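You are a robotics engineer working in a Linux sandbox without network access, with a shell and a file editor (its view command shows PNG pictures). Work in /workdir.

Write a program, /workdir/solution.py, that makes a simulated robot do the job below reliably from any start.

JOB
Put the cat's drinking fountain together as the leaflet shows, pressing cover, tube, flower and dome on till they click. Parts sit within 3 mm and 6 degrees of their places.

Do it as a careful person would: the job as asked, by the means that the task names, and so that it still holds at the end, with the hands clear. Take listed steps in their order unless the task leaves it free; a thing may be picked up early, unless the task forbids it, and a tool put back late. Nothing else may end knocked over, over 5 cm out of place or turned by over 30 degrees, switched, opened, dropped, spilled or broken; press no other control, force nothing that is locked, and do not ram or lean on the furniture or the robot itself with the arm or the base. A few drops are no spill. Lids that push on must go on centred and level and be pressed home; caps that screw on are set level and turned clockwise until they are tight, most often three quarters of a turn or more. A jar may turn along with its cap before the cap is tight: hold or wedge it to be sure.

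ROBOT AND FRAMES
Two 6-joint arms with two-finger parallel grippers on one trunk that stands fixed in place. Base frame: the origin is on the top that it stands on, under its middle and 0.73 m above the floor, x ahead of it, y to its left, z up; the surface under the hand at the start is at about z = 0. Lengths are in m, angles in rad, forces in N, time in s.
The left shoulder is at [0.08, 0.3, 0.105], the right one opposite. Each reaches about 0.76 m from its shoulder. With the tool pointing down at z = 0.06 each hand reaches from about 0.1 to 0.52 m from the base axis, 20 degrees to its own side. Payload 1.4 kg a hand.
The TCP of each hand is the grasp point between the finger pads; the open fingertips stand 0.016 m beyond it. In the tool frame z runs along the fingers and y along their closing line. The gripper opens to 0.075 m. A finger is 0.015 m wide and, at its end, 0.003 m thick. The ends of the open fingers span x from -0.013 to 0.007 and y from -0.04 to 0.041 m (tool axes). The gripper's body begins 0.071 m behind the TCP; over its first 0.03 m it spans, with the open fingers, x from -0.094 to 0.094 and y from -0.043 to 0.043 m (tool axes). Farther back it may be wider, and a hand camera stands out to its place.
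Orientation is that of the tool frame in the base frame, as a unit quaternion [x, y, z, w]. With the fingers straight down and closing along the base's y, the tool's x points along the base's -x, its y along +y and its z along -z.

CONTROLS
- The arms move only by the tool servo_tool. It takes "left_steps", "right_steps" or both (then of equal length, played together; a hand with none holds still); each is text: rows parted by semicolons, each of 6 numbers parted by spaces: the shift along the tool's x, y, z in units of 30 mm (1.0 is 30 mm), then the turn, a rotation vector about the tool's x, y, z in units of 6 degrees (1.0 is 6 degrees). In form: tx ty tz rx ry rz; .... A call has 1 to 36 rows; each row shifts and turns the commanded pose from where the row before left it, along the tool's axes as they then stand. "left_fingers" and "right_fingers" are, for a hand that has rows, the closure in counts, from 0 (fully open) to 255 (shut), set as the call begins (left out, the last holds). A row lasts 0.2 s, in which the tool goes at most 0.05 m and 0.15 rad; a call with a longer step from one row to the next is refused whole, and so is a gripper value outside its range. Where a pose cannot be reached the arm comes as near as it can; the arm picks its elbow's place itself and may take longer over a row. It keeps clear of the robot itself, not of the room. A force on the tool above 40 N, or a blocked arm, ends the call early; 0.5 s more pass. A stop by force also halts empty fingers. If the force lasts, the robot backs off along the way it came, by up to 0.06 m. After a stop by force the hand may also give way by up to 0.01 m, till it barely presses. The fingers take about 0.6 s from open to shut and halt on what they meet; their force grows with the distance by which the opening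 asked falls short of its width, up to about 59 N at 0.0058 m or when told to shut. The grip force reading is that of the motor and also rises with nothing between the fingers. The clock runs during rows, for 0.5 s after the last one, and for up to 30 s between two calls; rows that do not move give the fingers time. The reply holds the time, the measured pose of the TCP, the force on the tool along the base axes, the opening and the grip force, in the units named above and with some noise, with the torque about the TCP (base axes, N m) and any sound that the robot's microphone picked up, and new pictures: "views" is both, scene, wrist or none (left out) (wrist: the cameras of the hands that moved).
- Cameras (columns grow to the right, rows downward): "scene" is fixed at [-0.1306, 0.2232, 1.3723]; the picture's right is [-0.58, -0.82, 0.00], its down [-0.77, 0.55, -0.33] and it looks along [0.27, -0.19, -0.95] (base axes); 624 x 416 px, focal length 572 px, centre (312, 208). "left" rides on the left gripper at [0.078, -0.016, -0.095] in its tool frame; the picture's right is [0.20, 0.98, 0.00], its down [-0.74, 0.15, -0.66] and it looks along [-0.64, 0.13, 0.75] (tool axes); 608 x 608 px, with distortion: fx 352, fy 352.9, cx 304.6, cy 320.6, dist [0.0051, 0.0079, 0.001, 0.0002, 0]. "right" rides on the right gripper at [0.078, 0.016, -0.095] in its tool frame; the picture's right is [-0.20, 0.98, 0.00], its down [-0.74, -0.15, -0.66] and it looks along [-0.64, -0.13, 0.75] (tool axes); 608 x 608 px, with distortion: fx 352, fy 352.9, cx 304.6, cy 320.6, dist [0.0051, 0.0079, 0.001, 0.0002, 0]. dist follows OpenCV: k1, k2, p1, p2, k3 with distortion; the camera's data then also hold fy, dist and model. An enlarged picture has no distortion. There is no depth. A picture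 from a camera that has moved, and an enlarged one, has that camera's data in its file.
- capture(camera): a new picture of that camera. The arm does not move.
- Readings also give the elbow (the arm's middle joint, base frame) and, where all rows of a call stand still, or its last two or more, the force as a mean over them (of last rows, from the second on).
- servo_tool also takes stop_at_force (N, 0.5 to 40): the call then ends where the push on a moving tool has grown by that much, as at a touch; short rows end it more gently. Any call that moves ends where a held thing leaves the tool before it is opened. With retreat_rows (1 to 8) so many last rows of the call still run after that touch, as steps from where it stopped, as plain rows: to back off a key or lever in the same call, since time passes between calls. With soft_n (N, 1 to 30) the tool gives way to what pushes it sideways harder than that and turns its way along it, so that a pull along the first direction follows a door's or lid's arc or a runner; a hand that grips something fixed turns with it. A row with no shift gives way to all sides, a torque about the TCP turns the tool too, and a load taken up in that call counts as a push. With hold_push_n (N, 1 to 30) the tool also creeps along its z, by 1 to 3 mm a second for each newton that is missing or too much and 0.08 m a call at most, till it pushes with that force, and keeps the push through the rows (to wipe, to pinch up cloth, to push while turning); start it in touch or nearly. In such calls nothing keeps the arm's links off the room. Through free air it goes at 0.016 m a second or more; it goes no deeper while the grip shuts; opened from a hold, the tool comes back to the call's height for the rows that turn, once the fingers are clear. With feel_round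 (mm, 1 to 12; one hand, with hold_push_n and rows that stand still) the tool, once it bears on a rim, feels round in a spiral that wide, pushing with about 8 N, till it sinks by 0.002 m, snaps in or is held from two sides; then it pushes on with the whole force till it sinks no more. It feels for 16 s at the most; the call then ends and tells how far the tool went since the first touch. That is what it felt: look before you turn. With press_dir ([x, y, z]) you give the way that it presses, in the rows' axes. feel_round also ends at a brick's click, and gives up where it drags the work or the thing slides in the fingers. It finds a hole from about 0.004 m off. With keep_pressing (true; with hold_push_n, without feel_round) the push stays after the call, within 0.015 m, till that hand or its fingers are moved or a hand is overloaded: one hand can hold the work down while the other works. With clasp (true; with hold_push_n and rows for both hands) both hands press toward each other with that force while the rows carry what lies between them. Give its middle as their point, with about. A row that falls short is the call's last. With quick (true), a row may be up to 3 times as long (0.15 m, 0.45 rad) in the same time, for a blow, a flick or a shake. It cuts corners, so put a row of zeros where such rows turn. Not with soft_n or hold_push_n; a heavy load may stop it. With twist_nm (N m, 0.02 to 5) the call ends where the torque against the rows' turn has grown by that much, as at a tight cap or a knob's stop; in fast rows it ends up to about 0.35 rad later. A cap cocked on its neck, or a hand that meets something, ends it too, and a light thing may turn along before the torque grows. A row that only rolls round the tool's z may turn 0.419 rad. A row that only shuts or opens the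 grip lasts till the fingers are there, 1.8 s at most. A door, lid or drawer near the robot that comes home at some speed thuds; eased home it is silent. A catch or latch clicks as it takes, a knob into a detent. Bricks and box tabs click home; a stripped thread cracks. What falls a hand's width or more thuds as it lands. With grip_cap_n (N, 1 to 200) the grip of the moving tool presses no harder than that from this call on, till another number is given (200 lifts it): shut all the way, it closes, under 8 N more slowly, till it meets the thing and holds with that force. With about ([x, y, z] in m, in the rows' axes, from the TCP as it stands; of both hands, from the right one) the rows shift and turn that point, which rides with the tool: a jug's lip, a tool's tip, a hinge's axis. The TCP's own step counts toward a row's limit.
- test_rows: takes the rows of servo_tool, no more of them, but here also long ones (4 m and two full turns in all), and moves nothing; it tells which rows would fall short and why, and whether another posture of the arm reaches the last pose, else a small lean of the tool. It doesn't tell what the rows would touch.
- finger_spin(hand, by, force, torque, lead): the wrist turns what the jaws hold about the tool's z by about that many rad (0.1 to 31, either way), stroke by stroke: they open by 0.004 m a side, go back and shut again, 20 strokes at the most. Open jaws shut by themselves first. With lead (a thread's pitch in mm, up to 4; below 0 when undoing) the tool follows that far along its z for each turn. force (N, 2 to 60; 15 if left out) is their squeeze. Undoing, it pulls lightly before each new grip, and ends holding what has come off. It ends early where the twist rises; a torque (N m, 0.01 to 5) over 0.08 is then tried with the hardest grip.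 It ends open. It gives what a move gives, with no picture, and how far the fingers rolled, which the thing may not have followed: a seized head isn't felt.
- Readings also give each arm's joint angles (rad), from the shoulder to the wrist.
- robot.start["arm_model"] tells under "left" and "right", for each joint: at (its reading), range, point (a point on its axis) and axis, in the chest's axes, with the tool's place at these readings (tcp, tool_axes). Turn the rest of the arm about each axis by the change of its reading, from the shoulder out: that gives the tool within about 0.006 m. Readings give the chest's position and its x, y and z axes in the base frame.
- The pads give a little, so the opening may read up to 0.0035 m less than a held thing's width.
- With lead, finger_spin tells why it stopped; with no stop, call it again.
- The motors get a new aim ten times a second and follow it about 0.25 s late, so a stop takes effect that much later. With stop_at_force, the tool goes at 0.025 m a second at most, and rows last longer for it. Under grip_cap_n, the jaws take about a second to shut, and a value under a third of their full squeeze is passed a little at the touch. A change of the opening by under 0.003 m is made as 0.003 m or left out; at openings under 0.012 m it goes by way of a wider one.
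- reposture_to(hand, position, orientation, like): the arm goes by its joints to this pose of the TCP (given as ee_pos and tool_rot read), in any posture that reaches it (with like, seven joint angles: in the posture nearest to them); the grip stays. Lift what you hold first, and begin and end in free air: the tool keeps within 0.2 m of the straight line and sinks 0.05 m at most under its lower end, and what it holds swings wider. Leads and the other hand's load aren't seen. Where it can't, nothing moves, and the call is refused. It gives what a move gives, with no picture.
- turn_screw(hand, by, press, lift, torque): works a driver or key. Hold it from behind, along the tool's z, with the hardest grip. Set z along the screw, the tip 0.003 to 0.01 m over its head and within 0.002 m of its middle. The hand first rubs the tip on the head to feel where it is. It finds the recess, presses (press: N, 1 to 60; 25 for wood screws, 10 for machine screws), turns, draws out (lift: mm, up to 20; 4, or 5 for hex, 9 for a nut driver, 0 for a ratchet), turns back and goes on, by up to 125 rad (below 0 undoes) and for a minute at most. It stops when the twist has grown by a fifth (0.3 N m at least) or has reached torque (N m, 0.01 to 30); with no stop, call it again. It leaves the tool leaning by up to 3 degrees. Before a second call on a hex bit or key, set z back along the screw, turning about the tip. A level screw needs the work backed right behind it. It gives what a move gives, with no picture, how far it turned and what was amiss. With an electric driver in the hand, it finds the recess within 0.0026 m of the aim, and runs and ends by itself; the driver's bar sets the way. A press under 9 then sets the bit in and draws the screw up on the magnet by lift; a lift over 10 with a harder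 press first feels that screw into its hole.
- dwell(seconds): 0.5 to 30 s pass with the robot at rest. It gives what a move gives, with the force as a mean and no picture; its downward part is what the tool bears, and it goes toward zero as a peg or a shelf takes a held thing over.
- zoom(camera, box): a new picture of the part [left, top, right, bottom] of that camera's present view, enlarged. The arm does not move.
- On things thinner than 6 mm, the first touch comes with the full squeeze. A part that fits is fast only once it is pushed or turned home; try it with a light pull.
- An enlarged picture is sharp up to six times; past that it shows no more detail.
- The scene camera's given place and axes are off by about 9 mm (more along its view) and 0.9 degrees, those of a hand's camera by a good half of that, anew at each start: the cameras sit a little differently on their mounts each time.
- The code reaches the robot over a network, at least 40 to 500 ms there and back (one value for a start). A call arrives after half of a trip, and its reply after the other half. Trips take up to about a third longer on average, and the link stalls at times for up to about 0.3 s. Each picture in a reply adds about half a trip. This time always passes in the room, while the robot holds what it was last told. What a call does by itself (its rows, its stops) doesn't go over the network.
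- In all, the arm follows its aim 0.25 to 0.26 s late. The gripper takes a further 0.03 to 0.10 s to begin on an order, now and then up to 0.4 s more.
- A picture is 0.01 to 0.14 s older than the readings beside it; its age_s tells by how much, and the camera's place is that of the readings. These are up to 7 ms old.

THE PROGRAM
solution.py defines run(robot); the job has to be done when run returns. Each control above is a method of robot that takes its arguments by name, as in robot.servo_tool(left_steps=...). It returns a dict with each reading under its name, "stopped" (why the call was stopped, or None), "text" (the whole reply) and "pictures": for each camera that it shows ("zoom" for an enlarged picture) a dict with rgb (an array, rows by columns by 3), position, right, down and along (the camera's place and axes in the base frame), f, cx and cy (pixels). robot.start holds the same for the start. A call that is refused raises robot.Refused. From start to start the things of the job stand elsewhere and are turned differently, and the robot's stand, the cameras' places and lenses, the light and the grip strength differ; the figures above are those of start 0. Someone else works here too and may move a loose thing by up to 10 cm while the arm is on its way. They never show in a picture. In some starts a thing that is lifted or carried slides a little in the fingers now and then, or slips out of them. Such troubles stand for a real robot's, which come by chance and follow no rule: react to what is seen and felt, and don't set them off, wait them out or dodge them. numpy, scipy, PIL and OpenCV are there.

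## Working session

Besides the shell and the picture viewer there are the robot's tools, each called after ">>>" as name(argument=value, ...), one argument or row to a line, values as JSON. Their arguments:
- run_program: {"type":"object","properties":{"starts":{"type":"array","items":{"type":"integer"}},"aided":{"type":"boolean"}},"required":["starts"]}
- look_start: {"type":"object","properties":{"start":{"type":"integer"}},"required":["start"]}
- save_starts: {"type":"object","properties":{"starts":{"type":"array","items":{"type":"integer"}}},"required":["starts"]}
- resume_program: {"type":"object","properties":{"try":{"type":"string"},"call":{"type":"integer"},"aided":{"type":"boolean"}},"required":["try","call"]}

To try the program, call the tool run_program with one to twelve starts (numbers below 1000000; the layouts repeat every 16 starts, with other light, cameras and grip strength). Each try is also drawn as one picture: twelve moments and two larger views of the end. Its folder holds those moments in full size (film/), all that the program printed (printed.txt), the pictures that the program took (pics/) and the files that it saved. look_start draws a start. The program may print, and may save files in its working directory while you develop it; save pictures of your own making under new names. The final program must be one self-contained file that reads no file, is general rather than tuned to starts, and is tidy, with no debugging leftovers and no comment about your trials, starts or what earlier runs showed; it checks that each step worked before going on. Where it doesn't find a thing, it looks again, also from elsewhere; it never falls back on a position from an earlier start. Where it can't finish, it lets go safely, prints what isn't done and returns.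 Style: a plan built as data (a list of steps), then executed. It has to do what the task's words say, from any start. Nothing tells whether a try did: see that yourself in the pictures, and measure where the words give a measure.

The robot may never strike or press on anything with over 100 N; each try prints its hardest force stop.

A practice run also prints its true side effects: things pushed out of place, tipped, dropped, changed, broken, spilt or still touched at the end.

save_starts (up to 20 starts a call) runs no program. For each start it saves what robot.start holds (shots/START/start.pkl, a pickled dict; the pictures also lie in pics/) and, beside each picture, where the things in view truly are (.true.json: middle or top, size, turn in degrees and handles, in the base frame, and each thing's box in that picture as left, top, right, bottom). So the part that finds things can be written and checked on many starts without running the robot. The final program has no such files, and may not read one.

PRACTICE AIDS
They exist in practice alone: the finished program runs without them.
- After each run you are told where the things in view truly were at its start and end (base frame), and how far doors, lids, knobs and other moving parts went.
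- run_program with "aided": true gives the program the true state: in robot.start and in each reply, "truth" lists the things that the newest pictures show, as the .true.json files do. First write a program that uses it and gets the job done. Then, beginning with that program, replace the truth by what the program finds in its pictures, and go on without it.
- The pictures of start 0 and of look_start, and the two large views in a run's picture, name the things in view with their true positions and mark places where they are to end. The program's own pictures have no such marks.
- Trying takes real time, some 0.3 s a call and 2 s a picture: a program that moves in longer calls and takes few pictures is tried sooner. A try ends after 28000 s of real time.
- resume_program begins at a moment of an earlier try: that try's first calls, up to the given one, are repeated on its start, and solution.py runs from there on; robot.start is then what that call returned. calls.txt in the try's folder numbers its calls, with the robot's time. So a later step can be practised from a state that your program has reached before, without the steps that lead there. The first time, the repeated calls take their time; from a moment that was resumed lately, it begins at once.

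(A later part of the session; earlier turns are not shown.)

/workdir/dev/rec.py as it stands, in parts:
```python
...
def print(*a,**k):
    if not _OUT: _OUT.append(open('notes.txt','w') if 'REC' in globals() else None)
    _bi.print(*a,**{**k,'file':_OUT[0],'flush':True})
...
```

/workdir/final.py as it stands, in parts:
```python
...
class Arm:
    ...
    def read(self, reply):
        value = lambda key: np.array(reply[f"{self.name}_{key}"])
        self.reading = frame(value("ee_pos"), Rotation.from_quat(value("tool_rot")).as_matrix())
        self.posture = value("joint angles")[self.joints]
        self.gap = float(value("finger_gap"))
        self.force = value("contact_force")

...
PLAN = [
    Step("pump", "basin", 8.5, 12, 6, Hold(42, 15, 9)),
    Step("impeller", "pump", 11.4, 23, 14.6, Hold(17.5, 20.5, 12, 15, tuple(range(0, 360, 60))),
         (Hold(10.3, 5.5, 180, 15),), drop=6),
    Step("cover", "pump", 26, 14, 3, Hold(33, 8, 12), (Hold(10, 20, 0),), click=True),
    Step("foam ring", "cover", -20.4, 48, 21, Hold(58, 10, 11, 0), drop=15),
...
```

```bash
cd /workdir; cat src/70_build.py
```

```text
# ---------------------------------------------------------------- putting parts in place

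@dataclass(frozen=True)
class Step:
    """One step of the leaflet. Heights are in mm."""
    part: str
    seat: str               # the thing that the part is lined up with
    height: float           # of the part above its seat, when it is home
    hover: float            # the height above home at which it is lined up
    mouth: float            # the height above home at which it first meets a close fit
    hold: Hold              # how the part is held to put it in place
    spares: tuple = ()      # how it is picked up if it does not stand upright
    click: bool = False     # whether it has to be pressed home
    drop: float = 0         # how far above home it is let go
    guide: str = ""         # what it is lined up with instead, if it hides the seat altogether
    wide: bool = False      # whether it hides both from the camera of the hand that holds it
    elevation: float = 45   # from which the other hand's camera watches (degrees)
    trial: tuple = ()       # the steps of a dry fit that shows which end of the part is its top
    stays: bool = True      # whether the part is meant to stay there


class Builder(Handler):
    """Lines parts up over their seats, and sets or presses them down."""

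    def homes(self, step):
        """The poses in which a step's part is in its place."""
        seat = self.room[step.seat]
        place = carry(seat.pose, Z * step.height * MM)
        if step.part.endswith("filter"):
            sides = [frame(place, seat.pose[:3, :3] @ turn(spin * Z)) @ frame((FILTER_OFFSET + 0.8) * MM * X)
                     for spin in (0, np.pi)]
            taken = [thing.pose for thing in self.room.standing() if thing.kind == "filter" and thing.fitted]
            return [side for side in sides if all(side[:3, 0] @ other[:3, 0] < 0 for other in taken)]
        spins = (80, 90, 100, 260, 270, 280) if step.part == "dish" else range(0, 360, 10)
        return [frame(place, turn(spin * DEG * Z)) for spin in spins]

    def placing(self, arm, step, grip, space):
        """The best home pose for a part so held (None if out of reach), and the hand's room there."""
        homes = self.homes(step)
        tools = np.array([shifted(home, Z * step.drop * MM) @ inverse(grip) for home in homes])
        postures, eases = within_reach(arm, tools, Z * (step.hover - step.drop + 4) * MM)
        merits = eases - 0.3 * np.abs(postures[:, 5])
        options = [(-np.inf, None, -np.inf, 0)]
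        for k in [k for k in np.argsort(-merits)[:8] if eases[k]]:
            clear = space.for_hand(tools[k], step.hold.opening(6)).min()
            options.append((merits[k] + min(clear / (3 * MM), 1), homes[k], clear, eases[k]))
        return max(options, key=lambda option: option[0])[1:]

    def judge(self, step):
        """A test of whether a part in some grip of some arm can be put in place."""
        part, verdicts = self.room[step.part], {}
        spaces = {arm: Space(self.room, arm, [part], alone=True) for arm in self.arms}

        def suits(arm, grip, planned=True):
            grip = part.right_way_up(grip)
            key = arm, tuple((grip if part.shape.fold in (1, 2) else grip[:, 2:]).round(3).flat)
            if key not in verdicts and angle(grip[:3, 2], -Z) < 35 * DEG:
                verdicts[key] = self.placing(arm, step, grip, spaces[arm])[1:]
            clear, at_ease = verdicts.get(key, (-1, 0))
            return clear > 0.5 * MM and at_ease > 0.35 if planned else clear > -2 * MM
        return suits

    def final_grasp(self, step, pose, suits):
        """The best grasp, if there is one, in which a part at that pose can go straight to its place."""
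        grasps = self.grasps(self.room[step.part], pose, step.hold)
        return next((grasp for grasp in grasps if suits(grasp.arm, grasp.grip)), None)

    def first_grasp(self, step, suits):
        """The best grasp of a part where it lies, even if the grip has to be changed afterwards."""
        part = self.room[step.part]
        final = self.final_grasp(step, part.pose, suits)
        if final and final.merit > 1:
            return final
        options = [(final.merit + 0.7, final)] if final else []
        for hold in step.hold, *step.spares:
            handicap = 0.6 if step.spares and hold is step.hold else 0
            options += [(grasp.merit - handicap, grasp) for grasp in self.grasps(part, part.pose, hold)[:1]]
        if part.shape.radius < 0.025 and not options:
            by_ends = Hold(part.shape.height / MM, part.shape.height / MM / 2, 0, 15, (0,), roll=90)
            options = [(grasp.merit, grasp) for grasp in self.grasps(part, part.pose, by_ends)]
        if not options:
            raise Mishap(f"the {step.part} cannot be reached")
        return max(options, key=lambda option: option[0])[1]

    def pick_up(self, step, suits):
        """Picks a part up with the best grasp that the arms have a way to."""
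        for _ in range(25):
            with suppress(NoWay):
                return self.take(self.room[step.part], self.first_grasp(step, suits))
        raise Mishap(f"there is no way to the {step.part}")

    def change_grip(self, arm, step, suits):
        """Stands the load down where it can be taken better, or passes it to the other hand."""
        def upright_in(_, grip):
            return angle(grip[:3, 2], -Z) < 35 * DEG

        if angle(arm.grip[:3, 2], -Z) < 55 * DEG:
            for pose, posture in islice(self.free_spots(arm), 60):
                final = self.final_grasp(step, pose, suits)
                if final and final.merit > 1.3:
                    with suppress(NoWay):
                        return self.stand_down(arm, pose, posture)
        wishes = [(step.hold, suits), (step.hold, upright_in)]
        wishes += [(hold, lambda *_: True) for hold in (*step.spares, step.hold)]
        if arm.hold.roll or not any(self.hand_over(arm, *wish) for wish in wishes):
            self.put_away(arm)

    def fetch(self, step):
        """Gets a step's part into a hand, in a grip that lets it be put in place; gives the arm."""
        part, suits = self.room[step.part], self.judge(step)
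        for _ in range(8):
            arm = self.holder()
            if arm is None:
                self.seek(part)
                self.pick_up(step, suits)
            elif arm.held is not part:
                self.put_away(arm)
            elif arm.hold == step.hold and suits(arm, arm.grip, planned=False):
                return arm
            else:
                self.change_grip(arm, step, suits)
        raise Mishap(f"the {step.part} cannot be taken in a grip that suits")

    def glance(self, arm, step, guide, thing, pose):
        """Where a picture shows a thing near a pose, counted from where it shows the guide."""
        seat = self.room[step.seat]
        points = np.vstack([surround(thing.shape, pose, 5 * MM), surround(guide.shape, guide.pose, 5 * MM)])
        if seat is self.room.basin:
            points = points[np.linalg.norm(points - pose[:3, 3], axis=1) < 0.045]
        view, others = arm.look(points), self.room.solids(guide, thing)
        view.blockers = [body for body in view.blockers if body[0] is not thing.shape]
        doubt = doubt_of(2.5 * MM, 0.5 * DEG, spin_doubt(guide.shape) / 8, guide.pose[:3, :3],
                         Z * guide.shape.height)
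        base = locate([view], guide.shape, guide.pose, doubt, others + [(thing.shape, pose)])
        doubt = doubt_of((1 if arm.held is thing else 2.5) * MM, 1.5 * DEG, spin_doubt(thing.shape) / 4,
                         pose[:3, :3])
        fit = locate([view], thing.shape, pose, doubt, others + [(guide.shape, base.pose)])
        mouth = carry(seat.pose, Z * (step.height + step.mouth) * MM)
        seen = carry(base.pose @ inverse(guide.pose), mouth)
        counted = frame(mouth, turn(between(base.pose, guide.pose)[5] * Z)) @ shifted(fit.pose, -seen)
        SHOT("compare", view, [(thing.shape, fit.pose), (guide.shape, base.pose)], others, round(fit.support, 2), fit.count, round(base.support, 2), base.count, mouth - seen, between(pose, counted))
        if min(fit.support, base.support) < 0.4 or min(fit.count, base.count) < 25:
            return None
        effect = np.c_[np.eye(3), np.cross(np.eye(3), mouth - guide.pose[:3, 3]).T]
        line = (pose[:3, 3] - view.eye) * (0.004 + 0.25 * MM / min(thing.shape.radius, guide.shape.radius))
        doubt = fit.doubt + doubt_of(0.15 * MM, 0.4 * DEG, 0.4 * DEG)
        doubt[:3, :3] += effect @ base.doubt @ effect.T + np.outer(line, line)
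        return Fit(counted, fit.support, fit.count, doubt)

    def glances(self, step, guide, thing):
        """Fits of a standing thing to the guide: first from where the cameras are, then
        from new sides."""
        eyes, targets = [], [(thing.shape, thing.pose)]
        arms = sorted(self.arms, key=lambda arm: np.linalg.norm(arm.tool[:3, 3] - thing.middle))
        for arm, move in (arms[0], False), (arms[1], False), (arms[0], True), (arms[0], True):
            if move:
                self.vantage(arm, targets, 50, eyes, 0.17 + thing.shape.radius)
            camera = arm.camera(arm.tool)
            if camera.share_seen(*targets[0], []) > 0.3 and np.linalg.norm(camera.eye - thing.middle) < 0.32:
                eyes.append(camera.eye)
                yield from filter(None, [self.glance(arm, step, guide, thing, thing.pose)])

    def refer(self, step):
        """Measures how a seat stands to the step's guide, before the part comes to hide it."""
        seat = self.room[step.seat]
        fits = list(islice(self.glances(step, self.room[step.guide], seat), 2))
        top = Z * seat.shape.height
        pose, _ = fuse(seat.pose, doubt_of([0.8 * MM, 0.8 * MM, 0.4 * MM], 0.4 * DEG, pivot=top), fits)
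        NOTE("refer", len(fits), between(seat.pose, pose))
        seat.pose = shifted(seat.pose, (carry(pose, top) - carry(seat.pose, top)) * [1, 1, 0])

    def install(self, arm, step):
        """Takes the held part to its place, sets or presses it down and lets go."""
        if step.trial and not arm.held.top_known:
            raise Mishap(f"it is no longer known which end of the {step.part} is its top")
        home = self.placing(arm, step, arm.grip, Space(self.room, arm, alone=True))[0]
        if home is None:
            raise NoWay(f"the {step.part} cannot be brought to its place")
        fitting = Fitting(self, arm, step, home)
        fitting.arrive()
        try:
            fitting.enter()
            fitting.put_down()
        except Mishap:
            if not (step.click and arm.clicked and arm.held):
                fitting.withdraw()
                raise
        arm.held.fitted = step.stays
        self.release(arm, fitting.home)

    def check(self, step):
        """Makes sure that a part that has been let go sits in its place."""
        part, fits = self.room[step.part], []
        pose = part.pose
        for fit in self.glances(step, self.room[step.seat], part):
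            fits.append(fit)
            pose, _ = fuse(part.pose, doubt_of(5 * MM, 5 * DEG, 5 * DEG), fits)
            miss = between(part.pose, pose)
            NOTE("check", miss)
            if np.linalg.norm(miss[:3] * [1, 1, 0.8]) < 3 * MM and np.linalg.norm(miss[3:5]) < 4.5 * DEG:
                part.pose = nudged(part.pose, miss * np.eye(6)[5])
                return
        part.pose, part.fitted = pose, False
        raise Mishap(f"the {step.part} does not sit in its place")

    def in_place(self, step):
        """Whether a step's part is known to be about where the step puts it."""
        part = self.room[step.part]
        middle = carry(self.homes(step)[0], Z * part.shape.height / 2)
        return part.pose is not None and np.linalg.norm(part.middle - middle) < 7 * MM

    def gauge(self, step):
        """How far above home (mm) a part lies on a slim seat, as seen from all sides."""
        part, seat = self.room[step.part], self.room[step.seat]
        targets, others = [(thing.shape, thing.pose) for thing in (part, seat)], self.room.solids(part, seat)
        eyes, heights = [], []
        for arm in self.arms * 5:
            with suppress(NoWay):
                self.vantage(arm, targets, 30, eyes)
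                view = arm.look(np.vstack([surround(*target, 5 * MM) for target in targets]))
                eyes.append(view.eye)
                top = locate([view], part.shape, part.pose, doubt_of(2 * MM, 1.5 * DEG, 2 * DEG), others)
                under = frame(top.pose[:3, 3] - Z * step.height * MM)
                doubt = doubt_of([0.2 * MM, 0.2 * MM, 2 * MM], 0.3 * DEG, pivot=Z * seat.shape.height)
                foot = locate([view], seat.shape, under, doubt, [*others, (part.shape, top.pose)])
                SHOT("gauge", view, [(part.shape, top.pose), (seat.shape, foot.pose)], others, top.support, top.count, foot.support, foot.count, float((under - foot.pose)[2, 3] / MM), "elev", float(np.arcsin(unit(view.eye - foot.pose[:3, 3])[2]) / DEG), between(part.pose, top.pose))
                if min(top.support, foot.support) > 0.45 and foot.count > 60:
                    heights.append((under - foot.pose)[2, 3] / MM)
            if len(heights) in (4, 6, 8) and abs(np.median(heights) - CATCH_HEIGHT) > 0.3:
                break
        if len(heights) < 2 or abs(np.median(heights) - CATCH_HEIGHT) > 2.3:
            self.seek(part)
            raise Mishap(f"the {step.part} does not lie on the {step.seat}")
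        return np.median(heights)

    def find_top(self, stand, probe):
        """Finds out which end of a part has the catch for another, as its ends look alike. The
        part is stood up and the other laid on it loosely; a catch holds that a little higher."""
        part = self.room[stand.part]
        if not self.in_place(stand):
            self.install(self.fetch(stand), stand)
        if not self.in_place(probe):
            self.seek(part)
            if not self.in_place(stand):
                raise Mishap(f"the {stand.part} does not stand on the {stand.seat}")
            part.pose = frame([*part.middle[:2], BOARD_TOP])
            self.install(self.fetch(probe), probe)
        caught = self.gauge(probe) > CATCH_HEIGHT
        self.pick_up(probe, self.judge(probe))
        self.put_away(self.holder())
        part.pose, part.top_known = part.pose @ part.shape.flips[0 if caught else 1], True

    def attempt(self, step, number):
        """One try at a step. After a mishap the fountain may have moved, or the grip be a bad one."""
        part, holder = self.room[step.part], self.holder()
        if holder:
            holder.measure_grip()
            if number % 3 == 0:
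                self.put_away(holder)
        if number:
            with suppress(Mishap):
                self.follow_fountain(self.room[step.guide or step.seat])
        if not part.fitted:
            if step.trial and not part.top_known:
                self.find_top(*step.trial)
            if step.guide and not self.holder():
                self.refer(step)
            self.install(self.fetch(step), step)
        if not step.click:
            self.check(step)

    def build(self, step):
        """Does one step, trying again after a mishap; tells whether it was done."""
        for arm in self.arms:
            arm.failures = []
        for number in range(ATTEMPTS):
            try:
                self.attempt(step, number)
                return True
            except Mishap as mishap:
                print(f"{step.part}: {mishap}")
        return False

    def finish(self):
        """Stands down whatever is still held, and takes both hands clear."""
        for _ in range(3):
            with suppress(Mishap):
                if self.holder():
                    self.put_away(self.holder())
        for arm in self.arms * 2:
            with suppress(Mishap):
                self.park(arm)


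class Fitting:
    """Brings a held part exactly over its home, and down into it. Heights count from home, in mm."""

    def __init__(self, builder, arm, step, home):
        self.builder, self.arm, self.step, self.home = builder, arm, step, home
        self.part, self.guide = arm.held, builder.room[step.guide or step.seat]
        self.grip = arm.grip        # takes up the arm's own error as well, as the seat shows it
        self.doubt = doubt_of(3 * MM, 0.7 * DEG, 1 * DEG)
        arm.clicked = False

    @property
    def pose(self):
        return self.arm.tool @ self.grip

    @property
    def height(self):
        return (self.pose - self.home)[2, 3] / MM

    def tool_at(self, height):
        return shifted(self.home, Z * height * MM) @ inverse(self.grip)

    def arrive(self):
        """Takes the part above its place, and the other hand's camera to where it sees both."""
        arm, step = self.arm, self.step
        over = arm.true.solve(self.tool_at(step.hover + 3))[0][0]
        self.builder.travel(arm, over, [self.tool_at(step.drop)])
        arm.measure_grip()
        self.grip = arm.grip
        arm.settle(self.tool_at(step.hover), 2 * MM)
        seen = self.watch([arm.other.told.points[0] if step.wide else arm.eye])
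        if step.wide or not seen:
            seen |= self.watch([arm.other.eye])
        if not seen:
            raise Mishap(f"the {step.part} and its seat cannot be seen")

    def watch(self, eyes):
        """Measures with the other hand's camera, from where that hand is not in the way down."""
        arm, targets = self.arm, [(self.part.shape, self.pose), (self.guide.shape, self.guide.pose)]
        down = arm.true.solve(self.tool_at(self.step.drop - 10), arm.posture)[0][0]
        for _ in range(4):
            self.builder.vantage(arm.other, targets, self.step.elevation, eyes, 0.22)
            if arm.obstacle([*(arm.posture + 1.5 * SHAKE[:2, None]), arm.posture, down]) is None:
                break
            arm.other.failures.append(arm.other.posture)
        return self.measure()

    def measure(self):
        """Looks how the part stands to its seat; tells whether that could be seen."""
        arm, step = self.arm, self.step
        fits = [self.builder.glance(viewer, step, self.guide, self.part, arm.tool @ arm.grip)
                for viewer in ([arm.other] if step.wide else [arm.other, arm])]
        if not all(fits):
            self.mind_slide()
        fits = list(filter(None, fits))
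        pose, doubt = fuse(self.pose, self.doubt, fits)
        NOTE("measure", between(self.pose, pose), "to home", between(self.home, pose))
        self.grip, self.doubt = inverse(arm.tool) @ pose, doubt + doubt_of(0.5 * MM, 0.2 * DEG, 0.2 * DEG)
        if self.part.shape.fold != 1:
            self.home = frame(self.home[:3, 3], levelled(pose)[:3, :3])
        return bool(fits)

    def mind_slide(self):
        """Looks whether the part has slid in the fingers, and allows for that."""
        arm, before = self.arm, self.arm.grip
        arm.measure_grip()
        slide = between(before, arm.grip)
        if np.linalg.norm(slide[:3]) > 2.5 * MM or angle(before[:3, 2], arm.grip[:3, 2]) > 3.5 * DEG:
            self.grip = self.grip @ inverse(before) @ arm.grip
            self.doubt = self.doubt + doubt_of(2 * MM, 1 * DEG, 1 * DEG)
        else:
            arm.grip = before

    def hover(self, aside):
        """Holds the part where the shoulder alone would swing it to the mouth, or a little aside."""
        arm, step = self.arm, self.step

        def goal():
            posture = arm.true.solve(shifted(self.tool_at(step.mouth), aside), arm.posture)[0][0]
            return arm.true.pose(posture - arm.tip_down((step.hover - step.mouth) * MM))

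        for tries in range(7):
            arm.settle(goal(), 0.75 * MM, self.grip)
            self.measure()
            miss = arm.miss(goal(), self.grip)
            NOTE("miss", miss)
            if max(np.hypot(*miss[:2]) / MM, np.linalg.norm(miss[3:]) / (1.6 * DEG)) < 0.75 + 0.1 * tries:
                return
        raise Mishap(f"the {step.part} cannot be lined up")

    def enter(self):
        """Lowers the part into the mouth of its seat, and on down. Only the shoulder moves at the
        mouth, as the other joints would slip sideways. If the part lands on the rim it is lined
        up anew, as seen from another side."""
        arm, step = self.arm, self.step
        for tries, aside in enumerate(FEELERS):
            self.hover(aside)
            swing_down = arm.tip_down(max(self.height - step.mouth + 3, 1) * MM)
            arm.urge(arm.command + swing_down + 0.022 * np.sign(swing_down))
            NOTE("entered", between(self.home, self.pose), arm.force.tolist())
            if not step.hold.squeeze:
                self.mind_slide()
            self.measure()
            level = angle(self.pose[:3, 2], self.home[:3, 2]) < 4.5 * DEG
            if arm.clicked or level and self.height < max(step.mouth - 2.2, 2) and self.sink():
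                return
            self.withdraw()
            if tries % 3 == 1:
                self.doubt = self.doubt + doubt_of(1.5 * MM, 0.5 * DEG)
                with suppress(NoWay):
                    self.watch([arm.other.eye])
        raise Mishap(f"the {step.part} does not go onto its seat")

    def sink(self):
        """Lowers the part by stages to where it is let go or pressed; tells whether it followed."""
        stages = self.step.drop + np.array([max(self.height - self.step.drop - 12, 0), 0])
        for height in stages:
            if self.height > height + 3:
                self.arm.glide(self.tool_at(height))
                NOTE("sunk", height, self.height)
            if self.height > height + 7:
                return False
        return True

    def put_down(self):
        """Sets the part firmly on its seat, and presses ever harder if it has to click."""
        arm, step, point = self.arm, self.step, self.home[:3, 3]
        if step.click:
            with suppress(NoWay):
                self.builder.park(arm.other)
            arm.set_fingers(0, FIRM)
            for force in PUSHES:
                if not arm.clicked:
                    arm.bear(self.tool_at(0), point, force)
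                    NOTE("push", force, arm.clicked, between(self.home, self.pose), arm.force.tolist())
            if not arm.clicked:
                raise Mishap(f"the {step.part} does not click")
        if not step.drop:
            arm.bear(self.tool_at(0), point, 4)
        NOTE("set", between(self.home, self.pose), arm.force.tolist())

    def withdraw(self):
        """Lifts the hand straight off the fountain."""
        self.arm.rise(max(self.step.hover + 3 - self.height, 0) * MM)


def SHOT(*a):
    pass


ATTEMPTS = 7
FIRM = 50                           # N of squeeze on a part that is pressed home
PUSHES = range(8, 44, 5)            # N
FEELERS = [np.zeros(3)] * 3 + [np.r_[polar(1.3 * MM, k * 144 * DEG), 0] for k in range(5)]
CATCH_HEIGHT = 0.9                  # mm above home; on its catch the flower lies higher, else lower

FILTER_TAB = Hold(4, 13, 15, 25, (90, 270), 8)
TUBE = Hold(16, 40, 14), (Hold(16, 16, 90), Hold(16, 16, 270), Hold(16, 13, 166))
FLOWER = Hold(24, 18.5, 18), (Hold(24, 3.5, 180),)
DRY_FIT = (Step("tube", "peg", 0, 20, 14, *TUBE, stays=False),
           Step("flower", "tube", 50, 14, 8, *FLOWER, stays=False))

PLAN = [
    Step("pump", "basin", 8.5, 12, 6, Hold(42, 15, 9)),
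    Step("impeller", "pump", 11.4, 23, 14.6, Hold(17.5, 20.5, 12, 15, tuple(range(0, 360, 60))),
         (Hold(10.3, 5.5, 180, 15),), drop=6),
    Step("cover", "pump", 26, 14, 3, Hold(33, 8, 12), (Hold(10, 20, 0),), click=True),
    Step("foam ring", "cover", -20.4, 48, 21, Hold(58, 10, 11, 0), drop=15),
    Step("tube", "cover", 14, 15, 10, *TUBE, click=True, trial=DRY_FIT),
    Step("dish", "tube", 1.5, 62, 56.5, Hold(38, 18, 18), wide=True, elevation=20),
    Step("first filter", "dish", 3.5, 27, 10.5, FILTER_TAB),
    Step("second filter", "dish", 3.5, 27, 10.5, FILTER_TAB),
    Step("plate", "tube", 20.8, 43, 30.2, Hold(34, 17.5, 18), guide="basin", wide=True, elevation=35),
    Step("flower", "tube", 50, 14, 8, *FLOWER, click=True, guide="plate"),
    Step("dome", "flower", 18, 14, 8, Hold(32, 7, 18), click=True),
]


def run(robot):
    builder, todo = Builder(robot), list(PLAN)
    try:
        builder.survey()
        while todo and builder.build(todo[0]):
            todo.pop(0)
    except Mishap as mishap:
        print(mishap)
    builder.finish()
    print("Not done: " + ", ".join(step.part for step in todo) if todo else "The fountain is put together.")
```

```bash
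cd /workdir; python dev/final.py && cp final.py solution.py && cp final.py final_B.py && python -c "import ast;ast.parse(open('solution.py').read())" && python -c "exec(open('solution.py').read()); print(len(PLAN))"; rm -rf src_ctx14; cp -r src src_ctx14
```

```text
unused def run
2607 lines
11
```

>>> run_program(
  starts=[184,185,186,187,188,189,190,191,192,193,194,195],
)

```text
start 184: the program ran to its end; ended at 1384 s after 825 calls; force stops 0; side effects: none; picture: runs/047_start184/film.png
truly, at the start (base frame, m): cordless pump middle [0.222, 0.089, 0.024], turned 73.0 degrees; impeller middle [0.095, 0.135, 0.012], turned -80.0 degrees; foam ring middle [0.262, -0.242, 0.019], turned 171.0 degrees; filter dish middle [0.442, 0.267, 0.022], turned 2.0 degrees; carbon filter middle [0.228, 0.335, 0.019], turned 142.0 degrees; carbon filter middle [0.154, -0.344, 0.017], turned -177.0 degrees; drinking plate middle [0.4, -0.225, 0.021], turned -90.0 degrees; impeller cover middle [0.157, 0.066, 0.018], turned 21.0 degrees; riser tube middle [0.15, 0.219, 0.008], turned -178.0 degrees; flower spout middle [0.18, -0.033, 0.022], turned 21.0 degrees; flower dome middle [0.324, -0.35, 0.018], turned 167.0 degrees; fountain basin middle [0.375, -0.015, 0.047], turned -90.0 degrees; drying board middle [0.33, -0.015, 0.012], turned -90.0 degrees; fountain leaflet middle [0.656, -0.092, 0.133], turned -100.0 degrees; linen napkin middle [0.568, -0.602, 0.131], its own corners [[0.735, -0.441, 0.132], [0.431, -0.437, 0.134], [0.413, -0.744, 0.131], [0.718, -0.749, 0.131]], 100% lying open
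truly, at the end (base frame, m): filter dish middle [0.375, -0.015, 0.072], turned 80.0 degrees; carbon filter middle [0.383, 0.022, 0.073], turned 80.0 degrees; drinking plate middle [0.375, -0.015, 0.09], turned -33.0 degrees; riser tube middle [0.375, -0.014, 0.086], turned 116.0 degrees; flower spout middle [0.375, -0.014, 0.12], turned -19.0 degrees; flower dome middle [0.375, -0.014, 0.134], turned -63.0 degrees; fountain basin middle [0.375, -0.015, 0.047], turned -90.0 degrees; drying board middle [0.33, -0.015, 0.012], turned -90.0 degrees; linen napkin middle [0.568, -0.602, 0.131], its own corners [[0.735, -0.441, 0.132], [0.431, -0.437, 0.134], [0.413, -0.744, 0.131], [0.718, -0.749, 0.131]], 100% lying open; fountain leaflet middle [0.656, -0.092, 0.133], turned -100.0 degrees
The fountain is put together.

start 185: the program ran to its end; ended at 1522 s after 834 calls; force stops 0; side effects: none; picture: runs/047_start185/film.png
truly, at the start (base frame, m): cordless pump middle [0.135, 0.124, 0.015], turned -121.0 degrees; impeller middle [0.242, 0.067, 0.021], turned 162.0 degrees; foam ring middle [0.195, -0.135, 0.019], turned 113.0 degrees; filter dish middle [0.443, 0.241, 0.022], turned 123.0 degrees; carbon filter middle [0.202, 0.346, 0.019], turned 120.0 degrees; carbon filter middle [0.191, -0.26, 0.019], turned -175.0 degrees; drinking plate middle [0.4, -0.225, 0.021], turned -90.0 degrees; impeller cover middle [0.222, -0.015, 0.021], turned -90.0 degrees; riser tube middle [0.122, -0.133, 0.008], turned -98.0 degrees; flower spout middle [0.257, 0.183, 0.022], turned 35.0 degrees; flower dome middle [0.169, -0.011, 0.018], turned 101.0 degrees; fountain basin middle [0.375, -0.015, 0.047], turned -90.0 degrees; fountain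 leaflet middle [0.65, -0.127, 0.133], turned -84.0 degrees; drying board middle [0.33, -0.015, 0.012], turned -90.0 degrees; linen napkin middle [0.568, -0.602, 0.131], its own corners [[0.735, -0.441, 0.132], [0.431, -0.437, 0.134], [0.413, -0.744, 0.131], [0.718, -0.749, 0.131]], 100% lying open; hub leaflet middle [0.61, -0.309, -0.207], turned -180.0 degrees
truly, at the end (base frame, m): cordless pump middle [0.375, -0.014, 0.032], turned -141.0 degrees; impeller middle [0.375, -0.014, 0.041], turned -152.0 degrees; foam ring middle [0.374, -0.014, 0.033], turned 122.0 degrees; filter dish middle [0.374, -0.015, 0.072], turned 100.0 degrees; carbon filter middle [0.38, -0.051, 0.073], turned -80.0 degrees; carbon filter middle [0.368, 0.022, 0.073], turned 100.0 degrees; drinking plate middle [0.374, -0.014, 0.09], turned -100.0 degrees; impeller cover middle [0.375, -0.014, 0.055], turned -160.0 degrees; riser tube middle [0.375, -0.014, 0.086], turned -38.0 degrees; flower spout middle [0.375, -0.014, 0.12], turned -120.0 degrees; flower dome middle [0.375, -0.014, 0.134], turned 101.0 degrees; fountain basin middle [0.375, -0.015, 0.047], turned -90.0 degrees; drying board middle [0.33, -0.015, 0.012], turned -90.0 degrees; linen napkin middle [0.568, -0.602, 0.131], its own corners [[0.735, -0.441, 0.132], [0.431, -0.437, 0.134], [0.413, -0.744, 0.131], [0.718, -0.749, 0.131]], 100% lying open; fountain leaflet middle [0.65, -0.127, 0.133], turned -84.0 degrees; badge stand leaflet middle [0.175, -0.309, -0.207], turned -180.0 degrees
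The fountain is put together.

start 186: the program ran to its end; ended at 1721 s after 861 calls; force stops 0; side effects: none; picture: runs/047_start186/film.png
truly, at the start (base frame, m): cordless pump middle [0.355, 0.346, 0.024], turned -73.0 degrees; impeller middle [0.17, 0.122, 0.021], turned -68.0 degrees; filter dish middle [0.398, 0.19, 0.022], turned -90.0 degrees; carbon filter middle [0.243, 0.307, 0.019], turned 90.0 degrees; carbon filter middle [0.3, -0.374, 0.019], turned -90.0 degrees; drinking plate middle [0.4, -0.225, 0.021], turned -90.0 degrees; impeller cover middle [0.25, -0.054, 0.021], turned 149.0 degrees; riser tube middle [0.136, -0.109, 0.008], turned -31.0 degrees; flower spout middle [0.183, 0.208, 0.022], turned -23.0 degrees; flower dome middle [0.165, -0.39, 0.014], turned 15.0 degrees; fountain basin middle [0.375, -0.015, 0.047], turned -90.0 degrees; drying board middle [0.33, -0.015, 0.012], turned -90.0 degrees; fountain leaflet middle [0.664, -0.116, 0.133], turned -80.0 degrees; linen napkin middle [0.568, -0.602, 0.131], its own corners [[0.735, -0.441, 0.132], [0.431, -0.437, 0.134], [0.413, -0.744, 0.131], [0.718, -0.749, 0.131]], 100% lying open; hub leaflet middle [0.61, -0.309, -0.207], turned -180.0 degrees; badge stand leaflet middle [0.175, -0.309, -0.207], turned -180.0 degrees
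truly, at the end (base frame, m): cordless pump middle [0.361, -0.003, 0.038], turned -77.0 degrees; filter dish middle [0.369, -0.009, 0.082], turned -116.0 degrees; carbon filter middle [0.243, 0.307, 0.019], turned 90.0 degrees; carbon filter middle [0.276, -0.143, 0.019], turned 0.0 degrees; drinking plate middle [0.4, -0.224, 0.021], turned -90.0 degrees; flower spout middle [0.259, 0.182, 0.022], turned -40.0 degrees; flower dome middle [0.165, -0.39, 0.014], turned 16.0 degrees; fountain basin middle [0.374, -0.014, 0.047], turned -90.0 degrees; drying board middle [0.33, -0.015, 0.012], turned -90.0 degrees; linen napkin middle [0.568, -0.602, 0.131], its own corners [[0.735, -0.441, 0.132], [0.431, -0.437, 0.134], [0.413, -0.744, 0.131], [0.718, -0.749, 0.131]], 100% lying open; fountain leaflet middle [0.664, -0.116, 0.133], turned -80.0 degrees; badge stand leaflet middle [0.175, -0.309, -0.207], turned -180.0 degrees
cover: the cover is no longer where it was
first filter: the first filter and its seat cannot be seen
first filter: the first filter and its seat cannot be seen
first filter: the first filter and its seat cannot be seen
first filter: the first filter and its seat cannot be seen
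first filter: the first filter and its seat cannot be seen
first filter: the first filter and its seat cannot be seen
first filter: the first filter and its seat cannot be seen
Not done: first filter, second filter, plate, flower, dome

start 187: the program ran to its end; ended at 1681 s after 1013 calls; force stops 0; side effects: none; picture: runs/047_start187/film.png
truly, at the start (base frame, m): cordless pump middle [0.188, -0.135, 0.024], turned 122.0 degrees; impeller middle [0.167, -0.193, 0.021], turned -40.0 degrees; foam ring middle [0.226, -0.033, 0.019], turned -39.0 degrees; filter dish middle [0.461, 0.259, 0.022], turned 115.0 degrees; carbon filter middle [0.243, 0.357, 0.019], turned 90.0 degrees; carbon filter middle [0.243, -0.287, 0.019], turned -90.0 degrees; drinking plate middle [0.4, -0.175, 0.021], turned -90.0 degrees; impeller cover middle [0.182, 0.073, 0.021], turned -47.0 degrees; riser tube middle [0.151, -0.102, 0.014], turned -60.0 degrees; flower spout middle [0.249, 0.26, 0.022], turned -8.0 degrees; flower dome middle [0.223, -0.209, 0.018], turned -149.0 degrees; fountain basin middle [0.375, 0.035, 0.047], turned -90.0 degrees; drying board middle [0.33, 0.035, 0.012], turned -90.0 degrees; fountain leaflet middle [0.642, -0.106, 0.133], turned -86.0 degrees; linen napkin middle [0.568, -0.552, 0.131], its own corners [[0.735, -0.391, 0.132], [0.431, -0.387, 0.134], [0.413, -0.694, 0.131], [0.718, -0.699, 0.131]], 100% lying open
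truly, at the end (base frame, m): cordless pump middle [0.375, 0.034, 0.032], turned -175.0 degrees; impeller middle [0.375, 0.035, 0.041], turned -89.0 degrees; foam ring middle [0.375, 0.034, 0.033], turned -73.0 degrees; carbon filter middle [0.381, -0.001, 0.073], turned -80.0 degrees; drinking plate middle [0.375, 0.034, 0.09], turned -148.0 degrees; impeller cover middle [0.375, 0.034, 0.055], turned 64.0 degrees; riser tube middle [0.375, 0.034, 0.086], turned 65.0 degrees; flower spout middle [0.375, 0.034, 0.12], turned -160.0 degrees; flower dome middle [0.375, 0.034, 0.134], turned -89.0 degrees; fountain basin middle [0.375, 0.035, 0.047], turned -90.0 degrees; drying board middle [0.33, 0.035, 0.012], turned -90.0 degrees; linen napkin middle [0.568, -0.552, 0.131], its own corners [[0.735, -0.391, 0.132], [0.431, -0.387, 0.134], [0.413, -0.694, 0.131], [0.718, -0.699, 0.131]], 100% lying open; fountain leaflet middle [0.642, -0.106, 0.133], turned -86.0 degrees
cover: the cover is no longer where it was
The fountain is put together.

start 188: the program ran to its end; ended at 1035 s after 629 calls; force stops 0; side effects: none; picture: runs/047_start188/film.png
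truly, at the start (base frame, m): cordless pump middle [0.181, 0.048, 0.024], turned -53.0 degrees; impeller middle [0.108, 0.162, 0.012], turned -45.0 degrees; foam ring middle [0.196, -0.137, 0.019], turned 9.0 degrees; filter dish middle [0.5, 0.186, 0.021], turned -172.0 degrees; carbon filter middle [0.243, 0.307, 0.019], turned 90.0 degrees; carbon filter middle [0.243, -0.337, 0.019], turned -90.0 degrees; drinking plate middle [0.4, -0.225, 0.021], turned -90.0 degrees; impeller cover middle [0.187, -0.028, 0.021], turned -168.0 degrees; riser tube middle [0.21, -0.223, 0.017], turned -60.0 degrees; flower spout middle [0.305, 0.195, 0.022], turned -111.0 degrees; flower dome middle [0.093, -0.107, 0.009], turned -24.0 degrees; fountain leaflet middle [0.633, -0.16, 0.133], turned -90.0 degrees; fountain basin middle [0.375, -0.015, 0.047], turned -90.0 degrees; drying board middle [0.33, -0.015, 0.012], turned -90.0 degrees; linen napkin middle [0.568, -0.602, 0.131], its own corners [[0.735, -0.441, 0.132], [0.431, -0.437, 0.134], [0.413, -0.744, 0.131], [0.718, -0.749, 0.131]], 100% lying open
truly, at the end (base frame, m): filter dish middle [0.592, 0.173, 0.013], turned -172.0 degrees; carbon filter middle [0.243, 0.307, 0.019], turned 90.0 degrees; carbon filter middle [0.243, -0.337, 0.019], turned -90.0 degrees; drinking plate middle [0.4, -0.225, 0.021], turned -90.0 degrees; riser tube middle [0.375, -0.015, 0.086], turned 160.0 degrees; flower spout middle [0.298, 0.179, 0.022], turned -160.0 degrees; flower dome middle [0.093, -0.107, 0.009], turned -24.0 degrees; fountain basin middle [0.375, -0.015, 0.047], turned -90.0 degrees; drying board middle [0.33, -0.015, 0.012], turned -90.0 degrees; fountain leaflet middle [0.633, -0.16, 0.133], turned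 -90.0 degrees; linen napkin middle [0.568, -0.602, 0.131], its own corners [[0.735, -0.441, 0.132], [0.431, -0.437, 0.134], [0.413, -0.744, 0.131], [0.718, -0.749, 0.131]], 100% lying open
foam ring: the foam ring has slipped out of the fingers
dish: the dish is no longer where it was
dish: the dish cannot be reached
dish: the dish cannot be reached
dish: the dish cannot be reached
dish: the dish cannot be reached
dish: the dish cannot be reached
dish: the dish cannot be reached
Not done: dish, first filter, second filter, plate, flower, dome

start 189: the program ran to its end; ended at 1471 s after 899 calls; force stops 1, the hardest at 40 N; side effects: none; picture: runs/047_start189/film.png
truly, at the start (base frame, m): cordless pump middle [0.177, -0.084, 0.024], turned -174.0 degrees; impeller middle [0.204, 0.073, 0.021], turned 167.0 degrees; foam ring middle [0.182, -0.169, 0.019], turned -9.0 degrees; filter dish middle [0.446, 0.218, 0.022], turned -7.0 degrees; carbon filter middle [0.257, 0.267, 0.019], turned -10.0 degrees; carbon filter middle [0.243, -0.337, 0.019], turned -90.0 degrees; drinking plate middle [0.4, -0.225, 0.021], turned -90.0 degrees; impeller cover middle [0.108, 0.194, 0.012], turned -30.0 degrees; riser tube middle [0.262, -0.193, 0.017], turned -9.0 degrees; flower spout middle [0.266, 0.133, 0.022], turned 94.0 degrees; flower dome middle [0.2, -0.251, 0.018], turned -118.0 degrees; fountain leaflet middle [0.605, -0.138, 0.133], turned -89.0 degrees; fountain basin middle [0.375, -0.015, 0.047], turned -90.0 degrees; drying board middle [0.33, -0.015, 0.012], turned -90.0 degrees; linen napkin middle [0.568, -0.602, 0.131], its own corners [[0.735, -0.441, 0.132], [0.431, -0.437, 0.134], [0.413, -0.744, 0.131], [0.718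, -0.749, 0.131]], 100% lying open
truly, at the end (base frame, m): filter dish middle [0.374, -0.015, 0.072], turned -100.0 degrees; carbon filter middle [0.382, 0.021, 0.073], turned 80.0 degrees; drinking plate middle [0.375, -0.016, 0.09], turned 10.0 degrees; flower spout middle [0.375, -0.015, 0.12], turned 90.0 degrees; flower dome middle [0.375, -0.015, 0.134], turned -48.0 degrees; fountain basin middle [0.375, -0.015, 0.047], turned -90.0 degrees; fountain leaflet middle [0.605, -0.138, 0.133], turned -89.0 degrees; drying board middle [0.33, -0.015, 0.012], turned -90.0 degrees; linen napkin middle [0.568, -0.602, 0.131], its own corners [[0.735, -0.441, 0.132], [0.431, -0.437, 0.134], [0.413, -0.744, 0.131], [0.718, -0.749, 0.131]], 100% lying open
The fountain is put together.

start 190: the program ran to its end; ended at 1899 s after 992 calls; force stops 0; side effects: none; picture: runs/047_start190/film.png
truly, at the start (base frame, m): cordless pump middle [0.144, -0.173, 0.015], turned 8.0 degrees; impeller middle [0.205, 0.078, 0.021], turned -46.0 degrees; foam ring middle [0.141, -0.109, 0.014], turned 7.0 degrees; filter dish middle [0.459, 0.188, 0.022], turned 179.0 degrees; carbon filter middle [0.243, 0.307, 0.019], turned 90.0 degrees; carbon filter middle [0.202, -0.344, 0.019], turned -13.0 degrees; drinking plate middle [0.365, -0.236, 0.021], turned 175.0 degrees; impeller cover middle [0.183, -0.001, 0.021], turned -179.0 degrees; riser tube middle [0.193, -0.052, 0.017], turned -67.0 degrees; flower spout middle [0.246, 0.153, 0.022], turned 10.0 degrees; flower dome middle [0.214, -0.182, 0.018], turned 49.0 degrees; fountain leaflet middle [0.616, -0.181, 0.133], turned -87.0 degrees; fountain basin middle [0.375, -0.015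, 0.047], turned -90.0 degrees; drying board middle [0.33, -0.015, 0.012], turned -90.0 degrees; linen napkin middle [0.568, -0.602, 0.131], its own corners [[0.735, -0.441, 0.132], [0.431, -0.437, 0.134], [0.413, -0.744, 0.131], [0.718, -0.749, 0.131]], 100% lying open
truly, at the end (base frame, m): filter dish middle [0.375, -0.014, 0.072], turned 100.0 degrees; carbon filter middle [0.369, 0.023, 0.073], turned 99.0 degrees; drinking plate middle [0.376, -0.015, 0.09], turned 96.0 degrees; riser tube middle [0.376, -0.015, 0.086], turned 20.0 degrees; flower spout middle [0.376, -0.015, 0.12], turned -120.0 degrees; flower dome middle [0.376, -0.015, 0.134], turned -31.0 degrees; fountain leaflet middle [0.616, -0.181, 0.133], turned -87.0 degrees; fountain basin middle [0.375, -0.015, 0.047], turned -90.0 degrees; drying board middle [0.33, -0.015, 0.012], turned -90.0 degrees; linen napkin middle [0.568, -0.602, 0.131], its own corners [[0.735, -0.441, 0.132], [0.431, -0.437, 0.134], [0.413, -0.744, 0.131], [0.718, -0.749, 0.131]], 100% lying open
impeller: the impeller is no longer where it was
impeller: there is no place for the impeller
impeller: there is no place for the impeller
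The fountain is put together.

start 191: the program ran to its end; ended at 2458 s after 1117 calls; force stops 0; side effects: none; picture: runs/047_start191/film.png
truly, at the start (base frame, m): cordless pump middle [0.155, -0.029, 0.021], turned -163.0 degrees; impeller middle [0.23, 0.161, 0.021], turned 46.0 degrees; foam ring middle [0.097, 0.144, 0.01], turned 147.0 degrees; filter dish middle [0.471, 0.294, 0.022], turned 36.0 degrees; carbon filter middle [0.243, 0.357, 0.019], turned 90.0 degrees; carbon filter middle [0.243, -0.287, 0.019], turned -90.0 degrees; drinking plate middle [0.4, -0.175, 0.021], turned -90.0 degrees; impeller cover middle [0.167, -0.183, 0.021], turned -82.0 degrees; riser tube middle [0.127, -0.119, 0.008], turned 126.0 degrees; flower spout middle [0.287, 0.236, 0.022], turned -164.0 degrees; flower dome middle [0.265, -0.201, 0.018], turned 148.0 degrees; fountain basin middle [0.375, 0.035, 0.047], turned -90.0 degrees; fountain leaflet middle [0.632, -0.134, 0.133], turned -93.0 degrees; drying board middle [0.33, 0.035, 0.012], turned -90.0 degrees; linen napkin middle [0.568, -0.552, 0.131], its own corners [[0.735, -0.391, 0.132], [0.431, -0.387, 0.134], [0.413, -0.694, 0.131], [0.718, -0.699, 0.131]], 100% lying open
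truly, at the end (base frame, m): carbon filter middle [0.369, -0.002, 0.073], turned -100.0 degrees; drinking plate middle [0.375, 0.034, 0.09], turned -147.0 degrees; riser tube middle [0.375, 0.035, 0.086], turned 60.0 degrees; flower spout middle [0.375, 0.035, 0.12], turned -180.0 degrees; flower dome middle [0.375, 0.035, 0.134], turned -165.0 degrees; fountain basin middle [0.375, 0.035, 0.047], turned -90.0 degrees; drying board middle [0.33, 0.035, 0.012], turned -90.0 degrees; linen napkin middle [0.568, -0.552, 0.131], its own corners [[0.735, -0.391, 0.132], [0.431, -0.387, 0.134], [0.413, -0.694, 0.131], [0.718, -0.699, 0.131]], 100% lying open; fountain leaflet middle [0.632, -0.134, 0.133], turned -93.0 degrees
pump: the pump is no longer where it was
The fountain is put together.

start 192: the program ran to its end; ended at 1651 s after 876 calls; force stops 0; side effects: none; picture: runs/047_start192/film.png
truly, at the start (base frame, m): cordless pump middle [0.155, -0.083, 0.021], turned 130.0 degrees; impeller middle [0.284, -0.184, 0.021], turned -172.0 degrees; foam ring middle [0.152, -0.219, 0.016], turned 16.0 degrees; filter dish middle [0.441, 0.268, 0.022], turned 129.0 degrees; carbon filter middle [0.225, 0.333, 0.019], turned 41.0 degrees; carbon filter middle [0.234, -0.354, 0.019], turned -23.0 degrees; drinking plate middle [0.4, -0.225, 0.021], turned -90.0 degrees; impeller cover middle [0.191, -0.017, 0.021], turned -180.0 degrees; riser tube middle [0.23, -0.238, 0.017], turned 67.0 degrees; flower dome middle [0.226, -0.157, 0.018], turned 7.0 degrees; fountain leaflet middle [0.615, -0.164, 0.133], turned -91.0 degrees; fountain basin middle [0.375, -0.015, 0.047], turned -90.0 degrees; drying board middle [0.33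, -0.015, 0.012], turned -90.0 degrees; linen napkin middle [0.568, -0.602, 0.131], its own corners [[0.735, -0.441, 0.132], [0.431, -0.437, 0.134], [0.413, -0.744, 0.131], [0.718, -0.749, 0.131]], 100% lying open
truly, at the end (base frame, m): filter dish middle [0.375, -0.015, 0.072], turned 79.0 degrees; drinking plate middle [0.374, -0.015, 0.09], turned -18.0 degrees; flower spout middle [0.375, -0.016, 0.12], turned 90.0 degrees; flower dome middle [0.375, -0.016, 0.134], turned 17.0 degrees; fountain leaflet middle [0.615, -0.164, 0.133], turned -91.0 degrees; fountain basin middle [0.375, -0.015, 0.047], turned -90.0 degrees; drying board middle [0.33, -0.015, 0.012], turned -90.0 degrees; linen napkin middle [0.568, -0.602, 0.131], its own corners [[0.735, -0.441, 0.132], [0.431, -0.437, 0.134], [0.413, -0.744, 0.131], [0.718, -0.749, 0.131]], 100% lying open
dish: the dish has slipped out of the fingers
The fountain is put together.

start 193: the program ran to its end; ended at 1769 s after 979 calls; force stops 0; side effects: none; picture: runs/047_start193/film.png
truly, at the start (base frame, m): cordless pump middle [0.263, 0.215, 0.024], turned 132.0 degrees; foam ring middle [0.106, -0.119, 0.01], turned 18.0 degrees; filter dish middle [0.449, 0.222, 0.022], turned -22.0 degrees; carbon filter middle [0.243, 0.307, 0.019], turned 90.0 degrees; carbon filter middle [0.243, -0.337, 0.019], turned -90.0 degrees; drinking plate middle [0.4, -0.225, 0.021], turned -90.0 degrees; impeller cover middle [0.154, -0.246, 0.018], turned 13.0 degrees; riser tube middle [0.129, 0.225, 0.008], turned -100.0 degrees; flower spout middle [0.094, 0.08, 0.013], turned 105.0 degrees; flower dome middle [0.275, -0.22, 0.018], turned 74.0 degrees; fountain leaflet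 middle [0.632, -0.186, 0.133], turned -91.0 degrees; fountain basin middle [0.375, -0.015, 0.047], turned -90.0 degrees; drying board middle [0.33, -0.015, 0.012], turned -90.0 degrees; linen napkin middle [0.568, -0.602, 0.131], its own corners [[0.735, -0.441, 0.132], [0.431, -0.437, 0.134], [0.413, -0.744, 0.131], [0.718, -0.749, 0.131]], 100% lying open; hub leaflet middle [0.61, -0.309, -0.207], turned -180.0 degrees; badge stand leaflet middle [0.175, -0.309, -0.207], turned -180.0 degrees
truly, at the end (base frame, m): filter dish middle [0.374, -0.015, 0.072], turned 79.0 degrees; carbon filter middle [0.368, -0.051, 0.073], turned -100.0 degrees; drinking plate middle [0.374, -0.015, 0.09], turned -100.0 degrees; riser tube middle [0.376, -0.015, 0.086], turned 163.0 degrees; flower spout middle [0.376, -0.015, 0.12], turned -90.0 degrees; flower dome middle [0.376, -0.015, 0.134], turned 134.0 degrees; fountain basin middle [0.375, -0.015, 0.047], turned -90.0 degrees; fountain leaflet middle [0.632, -0.186, 0.133], turned -91.0 degrees; drying board middle [0.33, -0.015, 0.012], turned -90.0 degrees; linen napkin middle [0.568, -0.602, 0.131], its own corners [[0.735, -0.441, 0.132], [0.431, -0.437, 0.134], [0.413, -0.744, 0.131], [0.718, -0.749, 0.131]], 100% lying open; badge stand leaflet middle [0.175, -0.309, -0.207], turned -180.0 degrees
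first filter: the right arm's push ended early (None)
The fountain is put together.

start 194: the program ran to its end; ended at 1846 s after 911 calls; force stops 0; side effects: none; picture: runs/047_start194/film.png
truly, at the start (base frame, m): cordless pump middle [0.034, 0.127, 0.015], turned 12.0 degrees; impeller middle [0.255, 0.052, 0.021], turned -116.0 degrees; foam ring middle [0.222, -0.15, 0.019], turned -90.0 degrees; filter dish middle [0.456, 0.25, 0.022], turned -49.0 degrees; carbon filter middle [0.205, 0.331, 0.019], turned 77.0 degrees; carbon filter middle [0.202, -0.358, 0.019], turned -30.0 degrees; drinking plate middle [0.4, -0.225, 0.021], turned -90.0 degrees; impeller cover middle [0.222, -0.015, 0.021], turned -90.0 degrees; riser tube middle [0.142, -0.179, 0.008], turned -162.0 degrees; flower spout middle [0.124, 0.075, 0.013], turned 28.0 degrees; flower dome middle [0.336, -0.383, 0.018], turned 122.0 degrees; fountain leaflet middle [0.639, -0.169, 0.133], turned -92.0 degrees; fountain basin middle [0.375, -0.015, 0.047], turned -90.0 degrees; drying board middle [0.33, -0.015, 0.012], turned -90.0 degrees; linen napkin middle [0.568, -0.602, 0.131], its own corners [[0.735, -0.441, 0.132], [0.431, -0.437, 0.134], [0.413, -0.744, 0.131], [0.718, -0.749, 0.131]], 100% lying open
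truly, at the end (base frame, m): filter dish middle [0.374, -0.015, 0.072], turned -80.0 degrees; carbon filter middle [0.369, 0.022, 0.073], turned 99.0 degrees; drinking plate middle [0.374, -0.015, 0.09], turned -80.0 degrees; flower spout middle [0.375, -0.015, 0.12], turned -80.0 degrees; flower dome middle [0.375, -0.015, 0.134], turned 152.0 degrees; fountain basin middle [0.375, -0.015, 0.047], turned -90.0 degrees; drying board middle [0.33, -0.015, 0.012], turned -90.0 degrees; fountain leaflet middle [0.639, -0.169, 0.133], turned -92.0 degrees; linen napkin middle [0.568, -0.602, 0.131], its own corners [[0.735, -0.441, 0.132], [0.431, -0.437, 0.134], [0.413, -0.744, 0.131], [0.718, -0.749, 0.131]], 100% lying open
The fountain is put together.

start 195: the program ran to its end; ended at 1525 s after 926 calls; force stops 0; side effects: none; picture: runs/047_start195/film.png
truly, at the start (base frame, m): cordless pump middle [0.075, 0.171, 0.015], turned 47.0 degrees; impeller middle [0.125, 0.062, 0.012], turned 122.0 degrees; foam ring middle [0.24, -0.167, 0.019], turned -74.0 degrees; filter dish middle [0.479, 0.226, 0.022], turned 22.0 degrees; carbon filter middle [0.285, 0.296, 0.019], turned 89.0 degrees; carbon filter middle [0.202, -0.323, 0.019], turned 75.0 degrees; drinking plate middle [0.4, -0.225, 0.021], turned -90.0 degrees; impeller cover middle [0.155, -0.119, 0.018], turned 124.0 degrees; riser tube middle [0.304, -0.349, 0.017], turned 25.0 degrees; flower spout middle [0.231, 0.136, 0.022], turned 72.0 degrees; flower dome middle [0.169, -0.193, 0.018], turned -71.0 degrees; fountain leaflet middle [0.638, -0.129, 0.133], turned -99.0 degrees; fountain basin middle [0.375, -0.015, 0.047], turned -90.0 degrees; drying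 board middle [0.33, -0.015, 0.012], turned -90.0 degrees; linen napkin middle [0.568, -0.602, 0.131], its own corners [[0.735, -0.441, 0.132], [0.431, -0.437, 0.134], [0.413, -0.744, 0.131], [0.718, -0.749, 0.131]], 100% lying open
truly, at the end (base frame, m): filter dish middle [0.374, -0.014, 0.072], turned 79.0 degrees; carbon filter middle [0.381, 0.021, 0.073], turned 79.0 degrees; drinking plate middle [0.374, -0.015, 0.09], turned -89.0 degrees; flower spout middle [0.374, -0.015, 0.12], turned -80.0 degrees; flower dome middle [0.374, -0.015, 0.134], turned -6.0 degrees; fountain basin middle [0.375, -0.015, 0.047], turned -90.0 degrees; drying board middle [0.33, -0.015, 0.012], turned -90.0 degrees; fountain leaflet middle [0.638, -0.129, 0.133], turned -99.0 degrees; linen napkin middle [0.568, -0.602, 0.131], its own corners [[0.735, -0.441, 0.132], [0.431, -0.437, 0.134], [0.413, -0.744, 0.131], [0.718, -0.749, 0.131]], 100% lying open
pump: the right arm's push ended early (None)
The fountain is put together.
```

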